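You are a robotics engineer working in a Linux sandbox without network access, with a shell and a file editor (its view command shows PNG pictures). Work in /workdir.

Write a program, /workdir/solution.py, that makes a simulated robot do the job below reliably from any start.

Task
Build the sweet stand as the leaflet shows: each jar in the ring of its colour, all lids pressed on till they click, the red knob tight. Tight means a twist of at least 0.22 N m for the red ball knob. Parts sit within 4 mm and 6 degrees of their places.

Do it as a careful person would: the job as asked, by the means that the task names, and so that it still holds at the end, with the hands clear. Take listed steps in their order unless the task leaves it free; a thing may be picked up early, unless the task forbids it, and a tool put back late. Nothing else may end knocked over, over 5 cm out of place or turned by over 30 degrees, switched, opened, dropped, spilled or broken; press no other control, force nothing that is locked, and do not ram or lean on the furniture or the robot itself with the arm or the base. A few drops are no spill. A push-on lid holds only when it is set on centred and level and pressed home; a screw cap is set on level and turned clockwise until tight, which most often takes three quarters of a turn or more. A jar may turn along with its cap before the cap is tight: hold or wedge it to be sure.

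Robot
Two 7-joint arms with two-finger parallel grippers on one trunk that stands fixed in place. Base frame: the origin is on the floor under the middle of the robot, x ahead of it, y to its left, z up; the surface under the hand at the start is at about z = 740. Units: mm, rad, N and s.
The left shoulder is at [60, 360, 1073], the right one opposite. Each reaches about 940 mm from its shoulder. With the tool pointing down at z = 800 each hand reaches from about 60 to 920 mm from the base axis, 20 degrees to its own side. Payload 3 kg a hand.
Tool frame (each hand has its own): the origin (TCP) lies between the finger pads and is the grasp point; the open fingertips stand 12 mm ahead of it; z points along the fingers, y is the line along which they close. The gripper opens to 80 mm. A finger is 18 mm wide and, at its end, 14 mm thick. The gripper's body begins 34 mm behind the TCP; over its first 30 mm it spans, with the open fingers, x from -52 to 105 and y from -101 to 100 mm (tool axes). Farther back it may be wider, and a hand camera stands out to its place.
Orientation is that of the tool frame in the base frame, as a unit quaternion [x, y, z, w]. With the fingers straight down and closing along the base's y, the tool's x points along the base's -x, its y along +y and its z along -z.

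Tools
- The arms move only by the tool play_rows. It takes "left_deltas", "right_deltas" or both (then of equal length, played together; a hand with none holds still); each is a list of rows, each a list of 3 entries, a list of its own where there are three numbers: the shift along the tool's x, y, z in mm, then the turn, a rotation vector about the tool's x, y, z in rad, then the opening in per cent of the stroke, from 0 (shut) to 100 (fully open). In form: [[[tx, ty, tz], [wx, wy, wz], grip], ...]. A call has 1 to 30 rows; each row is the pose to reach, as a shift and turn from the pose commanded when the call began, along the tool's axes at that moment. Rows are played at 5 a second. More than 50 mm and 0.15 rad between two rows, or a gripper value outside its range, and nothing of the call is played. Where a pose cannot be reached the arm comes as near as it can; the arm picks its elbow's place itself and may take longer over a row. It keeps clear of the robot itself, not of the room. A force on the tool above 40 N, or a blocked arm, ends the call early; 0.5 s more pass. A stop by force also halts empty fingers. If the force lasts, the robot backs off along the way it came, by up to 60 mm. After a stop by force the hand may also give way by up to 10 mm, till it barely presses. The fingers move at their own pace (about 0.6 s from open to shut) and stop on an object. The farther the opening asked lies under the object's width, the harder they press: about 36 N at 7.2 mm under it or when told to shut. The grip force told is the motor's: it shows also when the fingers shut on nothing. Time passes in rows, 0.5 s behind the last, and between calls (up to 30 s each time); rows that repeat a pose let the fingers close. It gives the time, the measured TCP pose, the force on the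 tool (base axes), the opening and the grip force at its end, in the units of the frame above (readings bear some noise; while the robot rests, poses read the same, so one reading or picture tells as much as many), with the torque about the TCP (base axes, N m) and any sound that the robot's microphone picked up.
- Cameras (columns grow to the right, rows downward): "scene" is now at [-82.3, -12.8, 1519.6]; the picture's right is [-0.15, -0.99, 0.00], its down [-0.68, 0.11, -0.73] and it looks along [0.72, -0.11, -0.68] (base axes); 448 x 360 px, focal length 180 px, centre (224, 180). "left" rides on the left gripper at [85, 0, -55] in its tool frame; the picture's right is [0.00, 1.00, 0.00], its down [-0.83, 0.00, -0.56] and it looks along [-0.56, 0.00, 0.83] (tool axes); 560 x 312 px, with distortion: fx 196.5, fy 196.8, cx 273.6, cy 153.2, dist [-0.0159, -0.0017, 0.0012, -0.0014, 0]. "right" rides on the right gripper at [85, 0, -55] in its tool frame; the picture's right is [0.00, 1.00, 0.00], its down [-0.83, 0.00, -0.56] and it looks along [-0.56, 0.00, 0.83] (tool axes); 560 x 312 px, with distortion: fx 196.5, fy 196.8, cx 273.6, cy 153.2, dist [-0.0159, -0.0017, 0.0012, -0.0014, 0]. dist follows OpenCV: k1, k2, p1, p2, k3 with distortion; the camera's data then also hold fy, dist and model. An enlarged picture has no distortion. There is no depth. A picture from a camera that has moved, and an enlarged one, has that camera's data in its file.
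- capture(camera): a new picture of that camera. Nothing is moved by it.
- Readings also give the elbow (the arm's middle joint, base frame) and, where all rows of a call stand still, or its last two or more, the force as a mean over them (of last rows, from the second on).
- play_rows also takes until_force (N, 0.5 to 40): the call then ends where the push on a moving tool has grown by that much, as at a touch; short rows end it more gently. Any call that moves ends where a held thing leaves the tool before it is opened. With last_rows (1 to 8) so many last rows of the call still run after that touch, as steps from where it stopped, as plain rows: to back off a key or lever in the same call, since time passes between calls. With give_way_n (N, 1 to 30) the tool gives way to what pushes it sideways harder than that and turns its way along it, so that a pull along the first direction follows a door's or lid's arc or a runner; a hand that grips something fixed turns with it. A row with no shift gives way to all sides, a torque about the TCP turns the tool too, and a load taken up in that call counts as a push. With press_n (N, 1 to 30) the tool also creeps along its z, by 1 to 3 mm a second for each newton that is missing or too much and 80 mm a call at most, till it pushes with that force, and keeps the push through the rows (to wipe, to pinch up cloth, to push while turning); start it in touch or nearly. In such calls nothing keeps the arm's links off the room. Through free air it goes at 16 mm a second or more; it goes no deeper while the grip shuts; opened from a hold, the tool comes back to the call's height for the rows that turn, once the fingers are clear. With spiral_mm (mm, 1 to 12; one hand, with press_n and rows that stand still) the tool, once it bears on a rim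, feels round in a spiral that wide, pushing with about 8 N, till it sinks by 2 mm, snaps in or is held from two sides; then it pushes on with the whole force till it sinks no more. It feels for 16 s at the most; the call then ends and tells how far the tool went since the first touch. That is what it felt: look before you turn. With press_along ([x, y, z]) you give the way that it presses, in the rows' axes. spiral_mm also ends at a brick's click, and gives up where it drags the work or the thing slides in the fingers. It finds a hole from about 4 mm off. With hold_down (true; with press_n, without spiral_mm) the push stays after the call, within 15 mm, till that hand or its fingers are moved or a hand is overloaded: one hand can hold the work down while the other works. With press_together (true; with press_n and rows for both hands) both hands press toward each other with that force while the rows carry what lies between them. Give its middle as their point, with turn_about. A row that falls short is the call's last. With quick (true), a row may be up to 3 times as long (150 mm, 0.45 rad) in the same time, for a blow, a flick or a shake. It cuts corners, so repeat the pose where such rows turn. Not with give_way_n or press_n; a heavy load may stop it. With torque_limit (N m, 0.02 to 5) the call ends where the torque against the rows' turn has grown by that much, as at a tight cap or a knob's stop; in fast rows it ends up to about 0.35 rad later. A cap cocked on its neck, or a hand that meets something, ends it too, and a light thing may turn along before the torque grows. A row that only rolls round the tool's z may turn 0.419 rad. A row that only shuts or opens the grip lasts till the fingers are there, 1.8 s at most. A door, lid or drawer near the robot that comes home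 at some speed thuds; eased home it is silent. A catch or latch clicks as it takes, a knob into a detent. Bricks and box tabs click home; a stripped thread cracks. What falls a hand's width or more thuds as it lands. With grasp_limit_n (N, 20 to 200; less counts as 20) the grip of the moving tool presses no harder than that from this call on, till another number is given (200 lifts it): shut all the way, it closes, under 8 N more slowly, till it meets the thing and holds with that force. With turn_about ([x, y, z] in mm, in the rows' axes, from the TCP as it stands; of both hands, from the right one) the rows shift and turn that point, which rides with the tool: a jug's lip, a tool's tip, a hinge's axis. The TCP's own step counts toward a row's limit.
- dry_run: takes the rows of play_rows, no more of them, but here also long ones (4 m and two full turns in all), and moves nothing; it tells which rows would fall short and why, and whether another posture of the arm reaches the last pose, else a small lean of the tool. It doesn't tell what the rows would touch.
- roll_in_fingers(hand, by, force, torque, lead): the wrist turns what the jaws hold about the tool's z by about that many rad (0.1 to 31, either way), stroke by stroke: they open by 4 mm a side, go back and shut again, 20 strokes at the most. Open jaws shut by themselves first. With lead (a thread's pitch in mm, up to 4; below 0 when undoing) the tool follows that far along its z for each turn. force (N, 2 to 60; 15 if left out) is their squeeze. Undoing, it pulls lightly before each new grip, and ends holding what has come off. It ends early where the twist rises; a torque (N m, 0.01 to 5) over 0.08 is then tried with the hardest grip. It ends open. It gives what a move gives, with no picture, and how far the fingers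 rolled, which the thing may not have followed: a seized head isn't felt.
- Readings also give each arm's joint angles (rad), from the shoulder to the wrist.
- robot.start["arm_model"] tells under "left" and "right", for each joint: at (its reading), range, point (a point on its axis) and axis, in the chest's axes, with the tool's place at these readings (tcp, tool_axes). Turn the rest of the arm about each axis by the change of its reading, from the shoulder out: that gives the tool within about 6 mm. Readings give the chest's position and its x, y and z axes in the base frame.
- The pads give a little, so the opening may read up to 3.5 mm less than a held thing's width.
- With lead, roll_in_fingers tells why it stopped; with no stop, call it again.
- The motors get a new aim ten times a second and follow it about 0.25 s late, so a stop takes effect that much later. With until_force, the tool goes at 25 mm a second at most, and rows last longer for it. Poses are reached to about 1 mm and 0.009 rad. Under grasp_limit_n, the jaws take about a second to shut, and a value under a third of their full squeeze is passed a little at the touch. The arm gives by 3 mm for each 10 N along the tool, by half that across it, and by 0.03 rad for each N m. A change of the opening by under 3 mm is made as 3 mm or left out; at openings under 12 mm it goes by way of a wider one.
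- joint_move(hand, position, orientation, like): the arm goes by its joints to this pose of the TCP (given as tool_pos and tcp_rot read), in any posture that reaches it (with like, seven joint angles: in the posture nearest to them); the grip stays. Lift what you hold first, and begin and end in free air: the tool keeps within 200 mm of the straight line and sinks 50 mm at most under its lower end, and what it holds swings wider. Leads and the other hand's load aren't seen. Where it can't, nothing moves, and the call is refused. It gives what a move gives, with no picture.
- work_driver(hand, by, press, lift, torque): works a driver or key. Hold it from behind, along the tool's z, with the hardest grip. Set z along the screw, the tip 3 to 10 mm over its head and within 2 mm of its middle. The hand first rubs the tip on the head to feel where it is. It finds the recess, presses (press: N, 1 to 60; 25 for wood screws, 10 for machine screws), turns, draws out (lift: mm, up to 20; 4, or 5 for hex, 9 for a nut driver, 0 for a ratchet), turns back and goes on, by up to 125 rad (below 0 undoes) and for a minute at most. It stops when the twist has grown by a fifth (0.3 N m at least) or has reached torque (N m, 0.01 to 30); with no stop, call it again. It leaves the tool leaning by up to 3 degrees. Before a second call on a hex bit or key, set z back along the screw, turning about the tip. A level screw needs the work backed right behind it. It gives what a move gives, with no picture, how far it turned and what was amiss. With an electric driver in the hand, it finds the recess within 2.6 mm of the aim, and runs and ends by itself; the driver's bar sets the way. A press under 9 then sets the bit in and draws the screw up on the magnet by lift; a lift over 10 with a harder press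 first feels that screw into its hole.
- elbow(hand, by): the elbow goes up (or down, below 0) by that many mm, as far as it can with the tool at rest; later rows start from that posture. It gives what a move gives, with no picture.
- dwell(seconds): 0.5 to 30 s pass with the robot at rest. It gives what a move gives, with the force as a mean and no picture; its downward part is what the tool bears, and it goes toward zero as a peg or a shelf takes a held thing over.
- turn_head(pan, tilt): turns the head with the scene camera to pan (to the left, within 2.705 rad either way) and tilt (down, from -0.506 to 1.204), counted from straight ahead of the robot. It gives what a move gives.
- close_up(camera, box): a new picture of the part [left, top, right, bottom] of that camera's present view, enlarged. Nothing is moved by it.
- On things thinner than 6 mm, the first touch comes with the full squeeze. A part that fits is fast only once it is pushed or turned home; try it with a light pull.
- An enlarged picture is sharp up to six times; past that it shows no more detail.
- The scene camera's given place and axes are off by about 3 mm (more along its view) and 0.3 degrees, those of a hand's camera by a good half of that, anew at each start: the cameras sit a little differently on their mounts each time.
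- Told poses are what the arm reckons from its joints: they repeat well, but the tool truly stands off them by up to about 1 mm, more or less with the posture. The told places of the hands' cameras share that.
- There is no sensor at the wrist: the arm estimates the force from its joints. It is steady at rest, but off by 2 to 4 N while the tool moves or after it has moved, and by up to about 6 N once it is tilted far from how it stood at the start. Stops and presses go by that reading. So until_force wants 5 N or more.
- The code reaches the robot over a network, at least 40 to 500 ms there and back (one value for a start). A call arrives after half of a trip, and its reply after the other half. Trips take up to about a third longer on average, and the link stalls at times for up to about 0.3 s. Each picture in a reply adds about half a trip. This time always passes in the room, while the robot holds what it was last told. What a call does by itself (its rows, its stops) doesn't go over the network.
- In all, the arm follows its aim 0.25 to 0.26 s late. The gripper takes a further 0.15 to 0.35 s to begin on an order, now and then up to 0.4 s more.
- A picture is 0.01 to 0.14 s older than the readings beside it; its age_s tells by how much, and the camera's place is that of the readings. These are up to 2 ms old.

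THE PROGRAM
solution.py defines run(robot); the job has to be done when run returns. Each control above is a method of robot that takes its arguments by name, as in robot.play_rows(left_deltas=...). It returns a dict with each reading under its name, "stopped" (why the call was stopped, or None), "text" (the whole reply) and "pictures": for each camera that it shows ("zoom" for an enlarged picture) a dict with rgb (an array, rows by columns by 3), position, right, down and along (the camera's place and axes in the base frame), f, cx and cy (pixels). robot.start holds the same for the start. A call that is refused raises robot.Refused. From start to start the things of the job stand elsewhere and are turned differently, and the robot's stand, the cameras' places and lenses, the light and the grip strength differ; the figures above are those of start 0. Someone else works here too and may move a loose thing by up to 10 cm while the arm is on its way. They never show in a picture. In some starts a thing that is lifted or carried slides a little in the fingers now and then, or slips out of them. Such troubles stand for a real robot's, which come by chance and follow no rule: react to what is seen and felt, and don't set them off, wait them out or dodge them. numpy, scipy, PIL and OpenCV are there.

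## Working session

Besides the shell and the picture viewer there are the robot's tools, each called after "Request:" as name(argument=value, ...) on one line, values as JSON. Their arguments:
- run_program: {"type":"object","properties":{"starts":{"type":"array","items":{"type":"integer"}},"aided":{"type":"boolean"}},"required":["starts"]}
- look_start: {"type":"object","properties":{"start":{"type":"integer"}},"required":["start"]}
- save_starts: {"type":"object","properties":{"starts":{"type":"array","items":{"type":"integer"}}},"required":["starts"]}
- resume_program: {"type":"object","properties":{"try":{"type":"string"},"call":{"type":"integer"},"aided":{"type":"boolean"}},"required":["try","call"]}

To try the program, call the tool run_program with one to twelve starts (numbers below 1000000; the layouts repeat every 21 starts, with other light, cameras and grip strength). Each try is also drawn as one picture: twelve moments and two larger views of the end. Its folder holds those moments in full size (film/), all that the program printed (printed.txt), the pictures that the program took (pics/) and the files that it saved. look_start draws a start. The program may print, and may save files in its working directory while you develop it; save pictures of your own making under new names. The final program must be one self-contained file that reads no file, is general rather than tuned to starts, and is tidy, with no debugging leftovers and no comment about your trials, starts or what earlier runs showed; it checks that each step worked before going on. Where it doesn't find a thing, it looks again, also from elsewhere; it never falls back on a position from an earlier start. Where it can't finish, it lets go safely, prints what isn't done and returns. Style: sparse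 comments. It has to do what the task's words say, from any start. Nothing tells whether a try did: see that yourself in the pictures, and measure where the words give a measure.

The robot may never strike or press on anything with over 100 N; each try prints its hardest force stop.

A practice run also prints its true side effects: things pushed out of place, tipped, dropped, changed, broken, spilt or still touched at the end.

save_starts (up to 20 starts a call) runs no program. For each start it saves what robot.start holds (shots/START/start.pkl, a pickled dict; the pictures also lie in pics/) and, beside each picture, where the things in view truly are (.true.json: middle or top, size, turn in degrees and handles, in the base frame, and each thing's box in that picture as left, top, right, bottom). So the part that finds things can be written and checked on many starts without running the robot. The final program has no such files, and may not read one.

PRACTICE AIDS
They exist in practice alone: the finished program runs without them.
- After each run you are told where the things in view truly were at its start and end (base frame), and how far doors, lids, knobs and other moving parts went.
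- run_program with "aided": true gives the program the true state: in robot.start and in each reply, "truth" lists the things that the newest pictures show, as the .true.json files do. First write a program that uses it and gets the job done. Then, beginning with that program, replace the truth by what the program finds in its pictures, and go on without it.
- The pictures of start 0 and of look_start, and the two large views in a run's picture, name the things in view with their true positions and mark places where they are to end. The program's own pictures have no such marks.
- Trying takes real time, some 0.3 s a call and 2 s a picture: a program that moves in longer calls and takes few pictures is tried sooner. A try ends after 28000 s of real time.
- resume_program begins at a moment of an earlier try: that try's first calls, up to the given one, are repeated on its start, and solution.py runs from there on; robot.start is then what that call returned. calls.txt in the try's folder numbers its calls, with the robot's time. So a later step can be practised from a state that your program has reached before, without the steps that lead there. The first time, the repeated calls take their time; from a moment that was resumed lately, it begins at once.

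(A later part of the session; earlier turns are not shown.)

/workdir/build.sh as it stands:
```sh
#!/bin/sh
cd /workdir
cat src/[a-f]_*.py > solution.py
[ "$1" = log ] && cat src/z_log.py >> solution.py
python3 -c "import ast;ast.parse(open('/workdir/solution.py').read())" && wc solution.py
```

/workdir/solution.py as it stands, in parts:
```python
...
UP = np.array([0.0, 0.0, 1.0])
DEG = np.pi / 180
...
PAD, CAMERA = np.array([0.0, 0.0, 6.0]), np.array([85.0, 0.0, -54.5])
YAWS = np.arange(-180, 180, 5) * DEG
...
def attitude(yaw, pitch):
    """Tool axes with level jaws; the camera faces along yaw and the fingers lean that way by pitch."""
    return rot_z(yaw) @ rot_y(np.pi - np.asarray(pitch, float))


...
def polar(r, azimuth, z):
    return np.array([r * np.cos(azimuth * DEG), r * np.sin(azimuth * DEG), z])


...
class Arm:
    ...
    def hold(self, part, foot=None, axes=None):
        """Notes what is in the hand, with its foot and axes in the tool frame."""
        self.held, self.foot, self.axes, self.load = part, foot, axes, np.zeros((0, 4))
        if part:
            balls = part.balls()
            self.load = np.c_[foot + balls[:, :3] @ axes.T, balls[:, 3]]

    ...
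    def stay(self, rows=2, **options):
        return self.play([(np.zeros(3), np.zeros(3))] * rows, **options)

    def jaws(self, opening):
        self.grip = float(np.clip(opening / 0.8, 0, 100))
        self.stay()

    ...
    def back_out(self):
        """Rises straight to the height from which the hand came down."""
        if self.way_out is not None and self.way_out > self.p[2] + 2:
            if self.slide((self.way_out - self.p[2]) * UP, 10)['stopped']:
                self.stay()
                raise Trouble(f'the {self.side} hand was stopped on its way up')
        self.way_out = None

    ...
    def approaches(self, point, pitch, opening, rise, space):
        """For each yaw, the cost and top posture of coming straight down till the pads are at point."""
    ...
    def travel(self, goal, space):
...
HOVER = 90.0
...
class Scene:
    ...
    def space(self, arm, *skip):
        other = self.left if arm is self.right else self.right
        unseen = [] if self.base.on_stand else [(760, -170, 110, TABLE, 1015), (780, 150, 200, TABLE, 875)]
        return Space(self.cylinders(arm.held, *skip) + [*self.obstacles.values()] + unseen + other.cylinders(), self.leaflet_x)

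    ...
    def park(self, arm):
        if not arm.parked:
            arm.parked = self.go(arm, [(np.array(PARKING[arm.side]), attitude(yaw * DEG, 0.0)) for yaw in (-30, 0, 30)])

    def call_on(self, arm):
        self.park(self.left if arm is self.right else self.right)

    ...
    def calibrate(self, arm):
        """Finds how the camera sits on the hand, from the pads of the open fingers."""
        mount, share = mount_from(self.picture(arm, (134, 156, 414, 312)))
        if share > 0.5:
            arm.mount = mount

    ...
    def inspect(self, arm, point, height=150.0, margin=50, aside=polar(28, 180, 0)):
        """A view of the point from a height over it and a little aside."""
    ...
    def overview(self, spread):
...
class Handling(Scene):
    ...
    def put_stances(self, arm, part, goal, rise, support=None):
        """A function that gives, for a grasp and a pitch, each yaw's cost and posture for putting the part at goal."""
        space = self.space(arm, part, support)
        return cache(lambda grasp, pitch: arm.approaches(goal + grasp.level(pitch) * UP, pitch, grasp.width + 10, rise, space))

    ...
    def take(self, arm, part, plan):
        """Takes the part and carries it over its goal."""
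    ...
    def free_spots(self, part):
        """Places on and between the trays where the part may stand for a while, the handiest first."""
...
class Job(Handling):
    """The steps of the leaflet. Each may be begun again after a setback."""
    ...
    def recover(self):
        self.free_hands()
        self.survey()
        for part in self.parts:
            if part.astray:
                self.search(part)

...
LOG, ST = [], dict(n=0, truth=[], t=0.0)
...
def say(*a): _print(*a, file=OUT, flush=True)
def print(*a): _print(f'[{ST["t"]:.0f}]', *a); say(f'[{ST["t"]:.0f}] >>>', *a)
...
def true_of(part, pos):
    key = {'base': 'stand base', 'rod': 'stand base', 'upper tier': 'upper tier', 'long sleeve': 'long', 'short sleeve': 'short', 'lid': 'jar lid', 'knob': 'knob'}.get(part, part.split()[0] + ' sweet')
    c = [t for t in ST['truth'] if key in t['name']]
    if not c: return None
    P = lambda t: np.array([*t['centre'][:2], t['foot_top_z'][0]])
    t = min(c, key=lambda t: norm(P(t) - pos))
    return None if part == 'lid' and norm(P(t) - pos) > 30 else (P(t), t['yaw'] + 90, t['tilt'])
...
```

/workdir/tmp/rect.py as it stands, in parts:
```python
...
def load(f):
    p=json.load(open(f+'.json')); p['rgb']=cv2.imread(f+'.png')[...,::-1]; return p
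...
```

View /workdir/tmp/m.png

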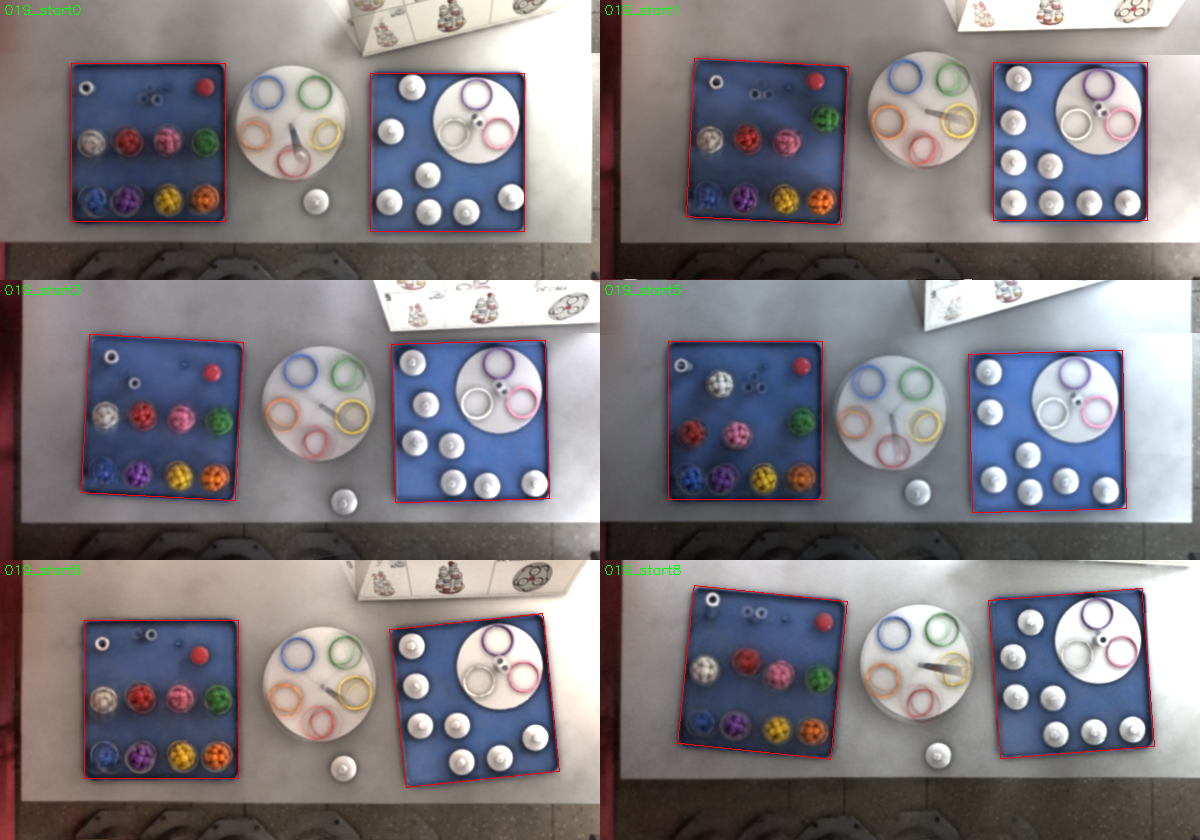

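```bash
cd /workdir && cat > tmp/exp4.py <<'E'

def _run(robot):
    job = Job(robot)
    for arm in job.arms: job.calibrate(arm)
    job.recover()
    lids = sorted(job.lids, key=lambda l: l.pos[0])
    jars = sorted(job.jars.values(), key=lambda j: j.pos[0])
    todo = [(jars[0], 0, 80), (jars[2], 0, 75), (job.short, 0, 75), (job.knob, 0, 75), (job.long, 0, 60), (lids[0], -25, 85), (lids[1], -25, 100), (lids[2], -25, 60)]
    dropped = []
    for part, p0, p1 in todo:
        try:
            arm = job.left if part.pos[1] > -100 else job.right
            job.call_on(arm)
            spots = [s for s in job.free_spots(part)]
            if part in jars[2:3]: spots = [np.array([700, 360., 740])] + spots
            if part is lids[2]: spots = [np.array([720, -700., 740])] + spots
            for spot in spots:
                plan = job.plan(arm, part, part.pos, part.R, (p0, p0 + 10, p0 + 20, p0 + 30), job.put_stances(arm, part, spot, HOVER))
                if plan: break
            job.take(arm, part, plan)
            best = None
            for z in range(25, 160, 8):
                cost, qs = arm.approaches(spot + z * UP, p1 * DEG, 40, 1, job.space(arm, part))
                low = (attitude(YAWS, p1 * DEG + 0 * YAWS) @ (arm.load[:, :3] - PAD).T)[:, 2].min() - 7
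                if np.isfinite(cost.min()) and z + low > 6:
                    cost += job.rng.random(len(cost)) * .3
                    best = cost.argmin(); break
            held = arm.held; arm.held = None; arm.load = arm.load; part.pos = None
            arm.travel(qs[best], job.space(arm))
            arm.hold(None); arm.jaws(arm.opening + 25); arm.stay(10)
            arm.way_out = arm.p[2] + 90; arm.back_out()
            job.obstacles[len(dropped)] = (*spot[:2], 45, 740, 795)
            dropped.append((part, spot)); say('dropped', part.name, spot, z, YAWS[best] / DEG)
        except Exception as e:
            print('skip', part.name, repr(e)); arm.hold(None)
    job.overview(0)
    seen = {}
    for d in LOG:
        if d['k'] == 'pic' and d['n'] > ST['n'] - 9:
            for t in d['truth']: seen[t['name'], round(t['centre'][0] / 9), round(t['centre'][1] / 9)] = t
    for t in seen.values():
        if t['tilt'] > 5: print(t['name'], t['centre'], t['tilt'], t['yaw'], t['foot_top_z'])
    for part, spot in dropped:
        arm = job.left if spot[1] > 50 else job.right
        for az in (180, 70, -70):
            try: job.inspect(arm, spot + 15 * UP, 230, 100, polar(70, az, 0))
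            except Trouble as e: print(e)
    for arm in job.arms: job.park(arm)
E
./build.sh log && cat tmp/exp4.py >> solution.py; python3 - <<'E'
import pickle
L=pickle.load(open('/workdir/runs/019_start5/log.pkl','rb'))
p=[d for d in L if d['k']=='pic'][149]; print(len(p['truth']),[t for t in p['truth'] if 'white' in t['name']])
E
```

```text
 1496  9494 73463 solution.py
16 [{'name': 'white sweet jar', 'centre': [831.0, 149.0, 770.0], 'size': [54.0, 54.0, 75.0], 'yaw': 48.0, 'tilt': 90, 'foot_top_z': [739.0, 802.0]}]
```

Request:
run_program(starts=[3,7], aided=true)

```text
start 3: the program ran to its end; ended at 485 s after 232 calls; force stops 0; side effects: none; picture: runs/020_start3/film.png
truly, at the start (base frame, mm): sweet stand base middle [750.0, -199.0, 874.0], turned -95.0 degrees; red sweet jar middle [726.0, 152.0, 781.0], turned 104.0 degrees; yellow sweet jar middle [611.0, 83.0, 781.0], turned 23.0 degrees; green sweet jar middle [717.0, 0.0, 781.0], turned 9.0 degrees; blue sweet jar middle [620.0, 235.0, 781.0], turned 9.0 degrees; orange sweet jar middle [607.0, 7.0, 781.0], turned 85.0 degrees; pink sweet jar middle [721.0, 76.0, 781.0], turned -178.0 degrees; purple sweet jar middle [616.0, 159.0, 781.0], turned -116.0 degrees; white sweet jar middle [730.0, 228.0, 781.0], turned 172.0 degrees; long spacer sleeve middle [840.0, 221.0, 806.0], turned -3.0 degrees; short spacer sleeve middle [797.0, 178.0, 774.0], turned -121.0 degrees; upper tier middle [779.0, -559.0, 764.0], turned -89.0 degrees; jar lid middle [555.0, -249.0, 754.0], turned 142.0 degrees; jar lid middle [673.0, -390.0, 758.0], turned 1.0 degrees; jar lid middle [750.0, -413.0, 758.0], turned -83.0 degrees; jar lid middle [833.0, -387.0, 758.0], turned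 1.0 degrees
truly, at the end (base frame, mm): sweet stand base middle [750.0, -199.0, 874.0], turned -95.0 degrees; red sweet jar middle [726.0, 152.0, 781.0], turned 104.0 degrees; yellow sweet jar middle [611.0, 83.0, 781.0], turned 23.0 degrees; green sweet jar middle [717.0, 0.0, 781.0], turned 9.0 degrees; blue sweet jar middle [620.0, 235.0, 781.0], turned 9.0 degrees; orange sweet jar middle [636.0, -60.0, 766.0], turned -93.0 degrees; pink sweet jar middle [721.0, 76.0, 781.0], turned -178.0 degrees; purple sweet jar middle [720.0, 369.0, 767.0], turned -65.0 degrees; white sweet jar middle [730.0, 228.0, 781.0], turned 172.0 degrees; long spacer sleeve middle [639.0, -108.0, 750.0], turned 112.0 degrees; short spacer sleeve middle [603.0, 0.0, 754.0], turned 80.0 degrees; upper tier middle [779.0, -559.0, 764.0], turned -89.0 degrees; jar lid middle [627.0, -286.0, 755.0], turned 53.0 degrees; jar lid middle [673.0, -390.0, 758.0], turned 1.0 degrees; jar lid middle [750.0, -413.0, 758.0], turned -83.0 degrees; jar lid middle [833.0, -387.0, 758.0], turned 1.0 degrees
[194] skip knob TypeError('cannot unpack non-iterable NoneType object')
[344] ['heard: thud']
[422] orange sweet jar [636.0, -60.0, 766.0] 90 -93.0 [735.0, 798.0]
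[422] purple sweet jar [720.0, 369.0, 767.0] 90 -65.0 [730.0, 804.0]
[422] long spacer sleeve [639.0, -108.0, 750.0] 90 112.0 [736.0, 764.0]
[422] short spacer sleeve [603.0, 0.0, 754.0] 90 80.0 [740.0, 768.0]
[422] jar lid [627.0, -286.0, 755.0] 141 53.0 [726.0, 783.0]
[485] cpu 151

start 7: the program ran to its end; ended at 527 s after 256 calls; force stops 0; side effects: none; picture: runs/020_start7/film.png
truly, at the start (base frame, mm): sweet stand base middle [757.0, -191.0, 874.0], turned -86.0 degrees; red sweet jar middle [717.0, 147.0, 781.0], turned 107.0 degrees; yellow sweet jar middle [560.0, -94.0, 777.0], turned -6.0 degrees; green sweet jar middle [716.0, -5.0, 781.0], turned 12.0 degrees; blue sweet jar middle [591.0, 203.0, 781.0], turned 9.0 degrees; orange sweet jar middle [606.0, -4.0, 781.0], turned 88.0 degrees; pink sweet jar middle [716.0, 71.0, 781.0], turned -175.0 degrees; purple sweet jar middle [621.0, 103.0, 781.0], turned 99.0 degrees; white sweet jar middle [718.0, 223.0, 781.0], turned 175.0 degrees; long spacer sleeve middle [828.0, 222.0, 806.0], turned 0.0 degrees; short spacer sleeve middle [826.0, 17.0, 774.0], turned 123.0 degrees; upper tier middle [778.0, -571.0, 764.0], turned -91.0 degrees; jar lid middle [581.0, -286.0, 754.0], turned 22.0 degrees; jar lid middle [680.0, -398.0, 758.0], turned -1.0 degrees; jar lid middle [760.0, -400.0, 758.0], turned -1.0 degrees; jar lid middle [840.0, -402.0, 758.0], turned -1.0 degrees
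truly, at the end (base frame, mm): sweet stand base middle [757.0, -191.0, 874.0], turned -86.0 degrees; red sweet jar middle [717.0, 147.0, 781.0], turned 107.0 degrees; yellow sweet jar middle [618.0, -76.0, 767.0], turned 101.0 degrees; green sweet jar middle [716.0, -5.0, 781.0], turned 12.0 degrees; blue sweet jar middle [591.0, 203.0, 781.0], turned 9.0 degrees; orange sweet jar middle [719.0, 365.0, 767.0], turned 105.0 degrees; pink sweet jar middle [716.0, 71.0, 781.0], turned -175.0 degrees; purple sweet jar middle [621.0, 103.0, 781.0], turned 99.0 degrees; white sweet jar middle [718.0, 223.0, 781.0], turned 175.0 degrees; long spacer sleeve middle [838.0, 80.0, 759.0], turned -157.0 degrees; short spacer sleeve middle [615.0, 0.0, 754.0], turned -85.0 degrees; upper tier middle [778.0, -571.0, 764.0], turned -91.0 degrees; jar lid middle [615.0, -304.0, 755.0], turned 106.0 degrees; jar lid middle [680.0, -398.0, 758.0], turned -1.0 degrees; jar lid middle [760.0, -400.0, 758.0], turned -1.0 degrees; jar lid middle [840.0, -402.0, 758.0], turned -1.0 degrees
[395] ['heard: thud']
[412] skip lid Trouble('the lid is not where it was')
[449] yellow sweet jar [618.0, -76.0, 767.0] 90 101.0 [730.0, 804.0]
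[449] orange sweet jar [719.0, 365.0, 767.0] 90 105.0 [729.0, 805.0]
[449] long spacer sleeve [838.0, 80.0, 759.0] 94 -157.0 [741.0, 777.0]
[449] short spacer sleeve [615.0, 0.0, 754.0] 90 -85.0 [741.0, 767.0]
[449] jar lid [615.0, -304.0, 755.0] 141 106.0 [724.0, 785.0]
[527] cpu 104
```

```bash
cd /workdir; ls; wc -l src/*; cat src/a_kin.py src/b_move.py
```

```text
build.sh
exp1.py
exp2.py
exp3.py
kin.py
lib0.py
pics
runs
shots
solution.py
src
start0
tmp
  154 src/a_kin.py
  253 src/b_move.py
  203 src/c_see.py
  110 src/d_parts.py
  114 src/e_survey.py
  598 src/f_job.py
   64 src/z_log.py
 1496 total
"""Builds the sweet stand: jars, lids, sleeves, upper tier and knob, in the order of the leaflet."""
from functools import cache
from itertools import product
from typing import NamedTuple

import cv2
import numpy as np
from scipy.optimize import linear_sum_assignment
from scipy.signal import fftconvolve
from scipy.sparse.csgraph import dijkstra
from scipy.spatial.transform import Rotation

UP = np.array([0.0, 0.0, 1.0])
DEG = np.pi / 180
TABLE = 740.0
WALL_Y = 505.0
TRAY_SIZE = np.array([317.0, 308.0])
PAD, CAMERA = np.array([0.0, 0.0, 6.0]), np.array([85.0, 0.0, -54.5])
YAWS = np.arange(-180, 180, 5) * DEG


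def rot_z(a):
    c, s, o = np.cos(a), np.sin(a), np.zeros(np.shape(a))
    return np.moveaxis(np.array([[c, -s, o], [s, c, o], [o, o, o + 1]]), (0, 1), (-2, -1))


def rot_y(a):
    c, s, o = np.cos(a), np.sin(a), np.zeros(np.shape(a))
    return np.moveaxis(np.array([[c, o, s], [o, o + 1, o], [-s, o, c]]), (0, 1), (-2, -1))


def attitude(yaw, pitch):
    """Tool axes with level jaws; the camera faces along yaw and the fingers lean that way by pitch."""
    return rot_z(yaw) @ rot_y(np.pi - np.asarray(pitch, float))


def wrap(a):
    return (a + np.pi) % (2 * np.pi) - np.pi


def apply(R, v):
    return (R @ np.asarray(v, float)[..., None])[..., 0]


def norm(v):
    return np.linalg.norm(v, axis=-1)


def unit(v):
    return v / norm(v)[..., None]


def polar(r, azimuth, z):
    return np.array([r * np.cos(azimuth * DEG), r * np.sin(azimuth * DEG), z])


def heading(R):
    return np.arctan2(R[..., 1, 0] - R[..., 0, 1], R[..., 0, 0] + R[..., 1, 1])


def tilt(R):
    return np.arccos(np.clip(R[..., 2, 2], -1, 1))


class Kinematics:
    """Closed-form model of one arm; the left arm is the mirror image of the right one."""
    UPPER, FORE, HAND = np.array([82.5, 0, 316]), np.array([-82.5, 0, 384]), np.array([-88.0, 0, 207])

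    def __init__(self, side, start):
        model = start['arm_model'][side]
        self.limits = np.array(model['range'])
        self.shoulder = np.array(model['point'][0]) + start['chest position']
        self.mirror = np.array([1, -1 if side == 'left' else 1, 1])

    def forward(self, q):
        """TCP, tool axes, and the arm's links as balls (centre, radius)."""
        q = np.moveaxis(np.asarray(q, float), -1, 0)
        R3 = rot_z(q[0]) @ rot_y(q[1]) @ rot_z(q[2])
        R4 = R3 @ rot_y(q[3])
        R5 = R4 @ rot_z(q[4])
        R6 = R5 @ rot_y(q[5])
        elbow = R3 @ self.UPPER
        wrist = elbow + R4 @ self.FORE
        links = [(elbow, 85), (elbow / 2, 70)]
        links += [(wrist + R5 @ [0, y, -z], r) for y, z, r in (
            (-10, 0, 52), (35, 0, 54), (82, 0, 50), (82, 50, 42), (76, 100, 42), (55, 150, 48),
            (20, 200, 56), (0, 260, 62), (0, 330, 66))]
        links += [(wrist + R6 @ [-44, 0, 0], 50)]
        centres = np.stack([c for c, _ in links], -2) * self.mirror + self.shoulder
        tcp = (wrist + R6 @ self.HAND) * self.mirror + self.shoulder
        return tcp, R6 @ rot_z(q[6]) * np.outer(self.mirror, self.mirror), centres, np.array([r for _, r in links])

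    def inverse(self, p, R, q7):
        """Joint angles with the elbow up for a given last joint; NaN where the pose is out of reach."""
        R6 = R * np.outer(self.mirror, self.mirror) @ rot_z(-q7)
        wrist = (p - self.shoulder) * self.mirror - R6 @ self.HAND
        a, b = norm(self.UPPER), norm(self.FORE)
        straight = np.arctan2(82.5, 316) + np.arctan2(82.5, 384)
        with np.errstate(invalid='ignore'):
            q4 = straight + np.arccos((norm(wrist) ** 2 - a * a - b * b) / (2 * a * b))
            v4 = rot_y(-q4) @ self.UPPER + self.FORE
            v6 = apply(np.swapaxes(R6, -1, -2), wrist)
            spread = np.arccos(v4[..., 2] / np.hypot(v6[..., 0], v6[..., 2]))
        found = []
        for sign in (1, -1):
            q6 = wrap(sign * spread - np.arctan2(v6[..., 0], v6[..., 2]) - 1) + 1
            u = apply(rot_y(q6), v6)
            q5 = wrap(np.arctan2(0, v4[..., 0]) - np.arctan2(u[..., 1], u[..., 0]))
            R3 = R6 @ rot_y(-q6) @ rot_z(-q5) @ rot_y(-q4)
            for s in (1, -1):
                q1 = np.arctan2(s * R3[..., 1, 2], s * R3[..., 0, 2])
                q3 = np.arctan2(s * R3[..., 2, 1], -s * R3[..., 2, 0])
                q2 = s * np.arccos(np.clip(R3[..., 2, 2], -1, 1))
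                found.append(np.stack([q1, q2, q3, q4, q5, q6, q7 + 0 * q1], -1))
        return np.stack(found, -2)

    def margin(self, q):
        return np.nan_to_num(np.minimum(q - self.limits[:, 0], self.limits[:, 1] - q).min(-1), nan=-1)


def box_balls(xs, ys, zs, r, step):
    axes = [np.linspace(lo + r, hi - r, max(1, int(np.ceil((hi - lo - 2 * r) / step)) + 1)) for lo, hi in (xs, ys, zs)]
    grid = np.stack(np.meshgrid(*axes), -1).reshape(-1, 3)
    return np.c_[grid, np.full(len(grid), r)]


HAND_BALLS = np.vstack([
    box_balls((-20, 20), (-102, 102), (-46, -34), 6, 9.5),
    box_balls((-21, 21), (-104, 104), (-124, -38), 21, 20),
    box_balls((-53, -31), (-16, 16), (-100, -46), 4, 8),
    box_balls((75, 107), (-14, 14), (-82, -48), 10, 8),
    [[x, 0, -95 + (x - 30) * 0.55, 6] for x in range(30, 80, 8)],
    [[0, y, -135, 26] for y in (-68, -45, 45, 68)],
    [[0, 0, -z, 46] for z in range(135, 270, 22)],
    [[0, 0, -100, 34]]])
SIGHT_BALLS = np.c_[np.linspace(CAMERA, 3 * PAD, 12)[:9], np.zeros(9)]


def hand_balls(opening):
    finger = [[x, y, z, r] for x in (-5, 5) for y, z, r in (
        (4, 8, 4.5), (10, 8, 4.5), (4, 0, 4.5), (10, 0, 4.5), (14, -8, 5), (18, -16, 5), (21, -23, 5), (20, -31, 6))]
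    finger = np.array(finger) + [0, opening / 2, 0, 0]
    return np.vstack([finger, finger * [1, -1, 1, 1], HAND_BALLS])


def gap_to(cylinders, centres, radii):
    """Least distance from balls to upright cylinders given as rows of x, y, radius, bottom, top."""
    gap = np.full(centres.shape[:-2], 500.0)
    for x, y, r, z0, z1 in cylinders:
        side = np.hypot(centres[..., 0] - x, centres[..., 1] - y) - r
        end = np.abs(centres[..., 2] - (z0 + z1) / 2) - (z1 - z0) / 2
        d = np.hypot(np.maximum(side, 0), np.maximum(end, 0)) + np.minimum(np.maximum(side, end), 0)
        gap = np.minimum(gap, (d - radii).min(-1))
    return gap


class Trouble(Exception):
    """A step did not work as planned."""


class Refusal(Trouble):
    """The robot would not make a move."""


class Tray(NamedTuple):
    middle: np.ndarray
    yaw: float

    def depth(self, points):
        """How far inside the rim these points lie."""
        return (TRAY_SIZE / 2 - abs((points[..., :2] - self.middle) @ rot_z(self.yaw)[:2, :2])).min(-1)


def floor_at(points, trays):
    return TABLE + 4 * np.any([tray.depth(points) > 0 for tray in trays], 0)


class Space:
    """What the arms keep clear of: upright cylinders, the table and trays, the wall on the left and the leaflet."""

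    def __init__(self, cylinders, trays):
        self.cylinders, self.trays = cylinders, trays
        self.leaflet_x = trays[1].middle[0] + 180 if trays else 860

    def gap(self, centres, radii):
        x, y, z = np.moveaxis(centres, -1, 0)
        leaflet = np.maximum(np.maximum(0.92 * (self.leaflet_x - x) + 0.39 * (z - TABLE), y + 235), z - 1010)
        room = (np.minimum(leaflet, WALL_Y - y) - radii).min(-1)
        return np.minimum(room, gap_to(self.cylinders, centres, radii))

    def tool_gap(self, p, R, balls):
        """Gap of tool-borne balls to all things, and their height over table and trays."""
        centres, radii = p[..., None, :] + balls[:, :3] @ np.swapaxes(R, -1, -2), balls[:, 3]
        floor = TABLE + 0 * radii
        for tray in self.trays:
            depth = tray.depth(centres)
            floor = np.maximum(floor, TABLE + np.where(abs(depth - 3) < radii + 7, 12, 4 * (depth > 0)))
        return self.gap(centres, radii), (centres[..., 2] - radii - floor).min(-1)


def shortfall(value, wanted):
    return np.maximum(0, 1 - value / wanted) ** 2


class Arm:
    LAST_JOINT = np.arange(-3.5, 1.95, 0.04)

    def __init__(self, robot, side):
        self.robot, self.side = robot, side
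        self.kin = Kinematics(side, robot.start)
        self.grip = 100.0
        self.mount = np.zeros(3)
        self.parked = False
        self.way_out = None
        self.heard = ''
        self.rng = np.random.default_rng(0)
        self.hold(None)
        self.read(robot.start)

    def hold(self, part, foot=None, axes=None):
        """Notes what is in the hand, with its foot and axes in the tool frame."""
        self.held, self.foot, self.axes, self.load = part, foot, axes, np.zeros((0, 4))
        if part:
            balls = part.balls()
            self.load = np.c_[foot + balls[:, :3] @ axes.T, balls[:, 3]]

    def foot_pos(self):
        return self.p + self.R @ self.foot

    def slack(self):
        """How far the held part can slide down before it is lost."""
        return self.held.height + 9 - (PAD - self.foot) @ self.axes[:, 2]

    def read(self, reply):
        self.p = np.array(reply[self.side + '_tool_pos'], float)
        self.R = Rotation.from_quat(reply[self.side + '_tcp_rot']).as_matrix()
        self.q = np.array(reply[self.side + '_joint angles'], float)
        self.force = np.array(reply[self.side + '_wrist_force'], float)
        self.opening = reply[self.side + '_opening']
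        self.heard += ' '.join(line for line in reply['text'].splitlines() if line.startswith('heard'))
        part = self.held
        if part:
            part.pos, part.R = self.foot_pos(), self.R @ self.axes
            if self.opening < 8:
                part.astray = True
                self.hold(None)
                raise Trouble(f'the {part.name} slipped out')
        return reply

    def call(self, tool, **arguments):
        try:
            return self.read(tool(**arguments))
        except self.robot.Refused as refusal:
            raise Refusal(f'{self.side} arm: {refusal}') from None

    def cylinders(self):
        _, _, centres, radii = self.kin.forward(self.q)
        hand = np.array([[0, y, -70, 60] for y in (-60, 0, 60)] + [[0, 0, 0, 55], [80, 0, -65, 35], [0, 0, -200, 60]])
        centres, radii = np.vstack([centres, self.p + hand[:, :3] @ self.R.T]), np.r_[radii, hand[:, 3]]
        return [(x, y, r + 20, z - r - 20, z + r + 20) for (x, y, z), r in zip(centres, radii)]

    def play(self, rows, **options):
        rows = [[np.asarray(t, float).tolist(), np.asarray(w, float).tolist(), self.grip] for t, w in rows]
        return self.call(self.robot.play_rows, **{self.side + '_deltas': rows}, **options)

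    def stay(self, rows=2, **options):
        return self.play([(np.zeros(3), np.zeros(3))] * rows, **options)

    def jaws(self, opening):
        self.grip = float(np.clip(opening / 0.8, 0, 100))
        self.stay()

    def slide(self, shift, step=15.0, **options):
        """Straight move by a shift in base axes."""
        n = int(np.clip(np.ceil(norm(shift) / step), 1, 30))
        return self.play([(self.R.T @ shift * k / n, np.zeros(3)) for k in range(1, n + 1)], **options)

    def roll(self, angle, **options):
        n = int(np.clip(np.ceil(abs(angle) / 0.14), 1, 30))
        return self.play([(np.zeros(3), angle * k / n * UP) for k in range(1, n + 1)], **options)

    def jump(self, p, R, like=None):
        like = self.q if like is None else like
        reply = self.call(self.robot.joint_move, hand=self.side, position=np.asarray(p).tolist(), like=like.tolist(),
                          orientation=Rotation.from_matrix(R).as_quat().tolist())
        if reply['stopped']:
            raise Trouble(f'{self.side} arm {reply["stopped"]}')

    def swing(self, q, halvings=2):
        try:
            self.jump(*self.kin.forward(q)[:2], q)
        except Refusal:
            if not halvings:
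                raise
            self.swing((self.q + q) / 2, halvings - 1)
            self.swing(q, halvings - 1)

    def back_out(self):
        """Rises straight to the height from which the hand came down."""
        if self.way_out is not None and self.way_out > self.p[2] + 2:
            if self.slide((self.way_out - self.p[2]) * UP, 10)['stopped']:
                self.stay()
                raise Trouble(f'the {self.side} hand was stopped on its way up')
        self.way_out = None

    def postures(self, p, R):
        q = self.kin.inverse(p, R, self.LAST_JOINT).reshape(-1, 7)
        q = q[self.kin.margin(q) > 0.06]
        return q[(q[:, 3] > 0.68) & (np.abs(q[:, 0]) < 1.9) & (q[:, 1] > -0.9) & (np.abs(q[:, 2]) < 2.0)]

    def nearest(self, p, R, like):
        q = self.postures(p, R)
        return q[norm(q - like).argmin()] if len(q) else None

    def strain(self, q, space):
        """Cost of postures: near things, near the joints' ends, stretched or with the elbow swung far out."""
        _, _, centres, radii = self.kin.forward(q)
        gap = np.minimum(space.gap(centres, radii), (centres[..., 2] - radii).min(-1) - TABLE - 20)
        cost = (3 * shortfall(gap, 45) + shortfall(self.kin.margin(q), 0.35) + shortfall(q[..., 3] - 0.6, 0.35)
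                + 0.03 * (q[..., 4] ** 2 + q[..., 2] ** 2) + 0.004 * q[..., 6] ** 2)
        return np.where((gap > 8) & (centres[..., 0, 2] > 1080), cost, np.inf)

    def approaches(self, point, pitch, opening, rise, space):
        """For each yaw, the cost and top posture of coming straight down till the pads are at point."""
        R, balls = attitude(YAWS, pitch + 0 * YAWS), hand_balls(opening)
        low = point - R @ PAD
        heights = np.linspace(0, rise, int(rise / 22) + 2)
        gap, floor = space.tool_gap(low + heights[:, None, None] * UP, R, balls)
        gap, floor = gap.min(0), floor.min(0)
        blind = shortfall(np.maximum(space.tool_gap(low, R, SIGHT_BALLS)[0], 0), 14)
        costs, tops = np.full(len(YAWS), np.inf), [None] * len(YAWS)
        for i in np.flatnonzero((gap > 3.5) & (floor > 0.5)):
            q = self.postures(low[i], R[i])
            high = self.postures(low[i] + rise * UP, R[i])
            if len(q) and len(high):
                apart = norm(q[:, None] - high)
                cost = np.maximum(self.strain(q, space), self.strain(high, space)[apart.argmin(1)])
                cost += 0.3 * np.maximum(0, apart.min(1) - rise / 150) ** 2
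                costs[i] = cost.min() + 3 * shortfall(gap[i], 25) + blind[i]
                tops[i] = high[apart[cost.argmin()].argmin()]
        return costs, tops

    def gaps(self, q, space):
        p, R, centres, radii = self.kin.forward(q)
        gap, floor = space.tool_gap(p, R, np.vstack([hand_balls(self.opening), self.load]))
        links = np.minimum(space.gap(centres, radii), (centres[..., 2] - radii).min(-1) - TABLE - 12)
        gap = np.minimum(np.minimum(gap, floor), links - 8)
        if self.held:
            gap = np.where(tilt(R @ self.axes) < max(12 * DEG, tilt(self.R @ self.axes) + 8 * DEG), gap, -50)
        return gap, p

    def route(self, goal, space):
        """Postures to pass on the way to goal, from a lazily checked roadmap."""
        ends = np.array([self.q, goal])
        end_gap, end_p = self.gaps(ends, space)
        end_R = self.kin.forward(ends)[1]
        yaw = np.arctan2(-end_R[:, 0, 1], end_R[:, 1, 1])
        pitch = np.arctan2(-end_R[:, 2, 0], -end_R[:, 2, 2])

        def clear(a, b):
            n = int(max(np.abs(b - a)[:4].max() / 0.025, np.abs(b - a).max() / 0.07)) + 3
            gap, p = self.gaps(np.linspace(a, b, n), space)
            wanted = (end_gap - 2.5 + 0.12 * norm(p[:, None] - end_p)).min(1)
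            return (gap >= np.minimum(wanted, 20)).all()

        nodes, checked = list(ends), {}
        for spread in (0, 40, 70, 110, 150, 200):
            for k in range(24 if spread else 0):
                t = (0, 1)[k % 2] if k < 8 else self.rng.random()
                like = ends[0] + t * (ends[1] - ends[0])
                p = end_p[0] + t * (end_p[1] - end_p[0]) + self.rng.normal(0, spread * (0.3 if k < 8 else 1), 3)
                p[2] = max(p[2], end_p[:, 2].min()) + self.rng.random() * 1.5 * spread
                turn = wrap(yaw[1] - yaw[0] - (ends[0, 6] - ends[1, 6]) * self.kin.mirror[1])
                turn += (ends[0, 6] - ends[1, 6]) * self.kin.mirror[1]
                facing = yaw[0] + t * turn + self.rng.normal(0, spread / 250)
                q = self.nearest(p, attitude(facing, pitch[0] + t * (pitch[1] - pitch[0])), like)
                if q is not None and self.gaps(q, space)[0] > min(22, end_gap.min() + 5):
                    nodes.append(q)
            weight = norm((np.array(nodes)[:, None] - nodes) * [1.5, 1.5, 1, 1.5, 0.7, 0.7, 0.4]) + 0.3
            for (i, j), ok in checked.items():
                weight[i, j] = weight[j, i] = weight[i, j] if ok else 0
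            for _ in range(150):
                before = dijkstra(weight, indices=1, return_predecessors=True)[1]
                if before[0] < 0:
                    break
                path = [0]
                while path[-1] != 1:
                    path.append(before[path[-1]])
                for i, j in zip(path, path[1:]):
                    key = (min(i, j), max(i, j))
                    if key not in checked:
                        checked[key] = clear(nodes[i], nodes[j])
                    if not checked[key]:
                        weight[i, j] = weight[j, i] = 0
                        break
                else:
                    return [nodes[i] for i in path]
        raise Trouble(f'no free way for the {self.side} arm')

    def travel(self, goal, space):
        path = self.route(goal, space)
        self.parked = False
        for a, b in zip(path, path[1:]):
            length = norm(np.diff(self.kin.forward(np.array([a, b]))[0], axis=0))[0]
            n = int(max(length / 300, np.abs(b - a)[:6].max() / 1.2)) + 1
            for q in np.linspace(a, b, n + 1)[1:]:
                self.swing(q)
```

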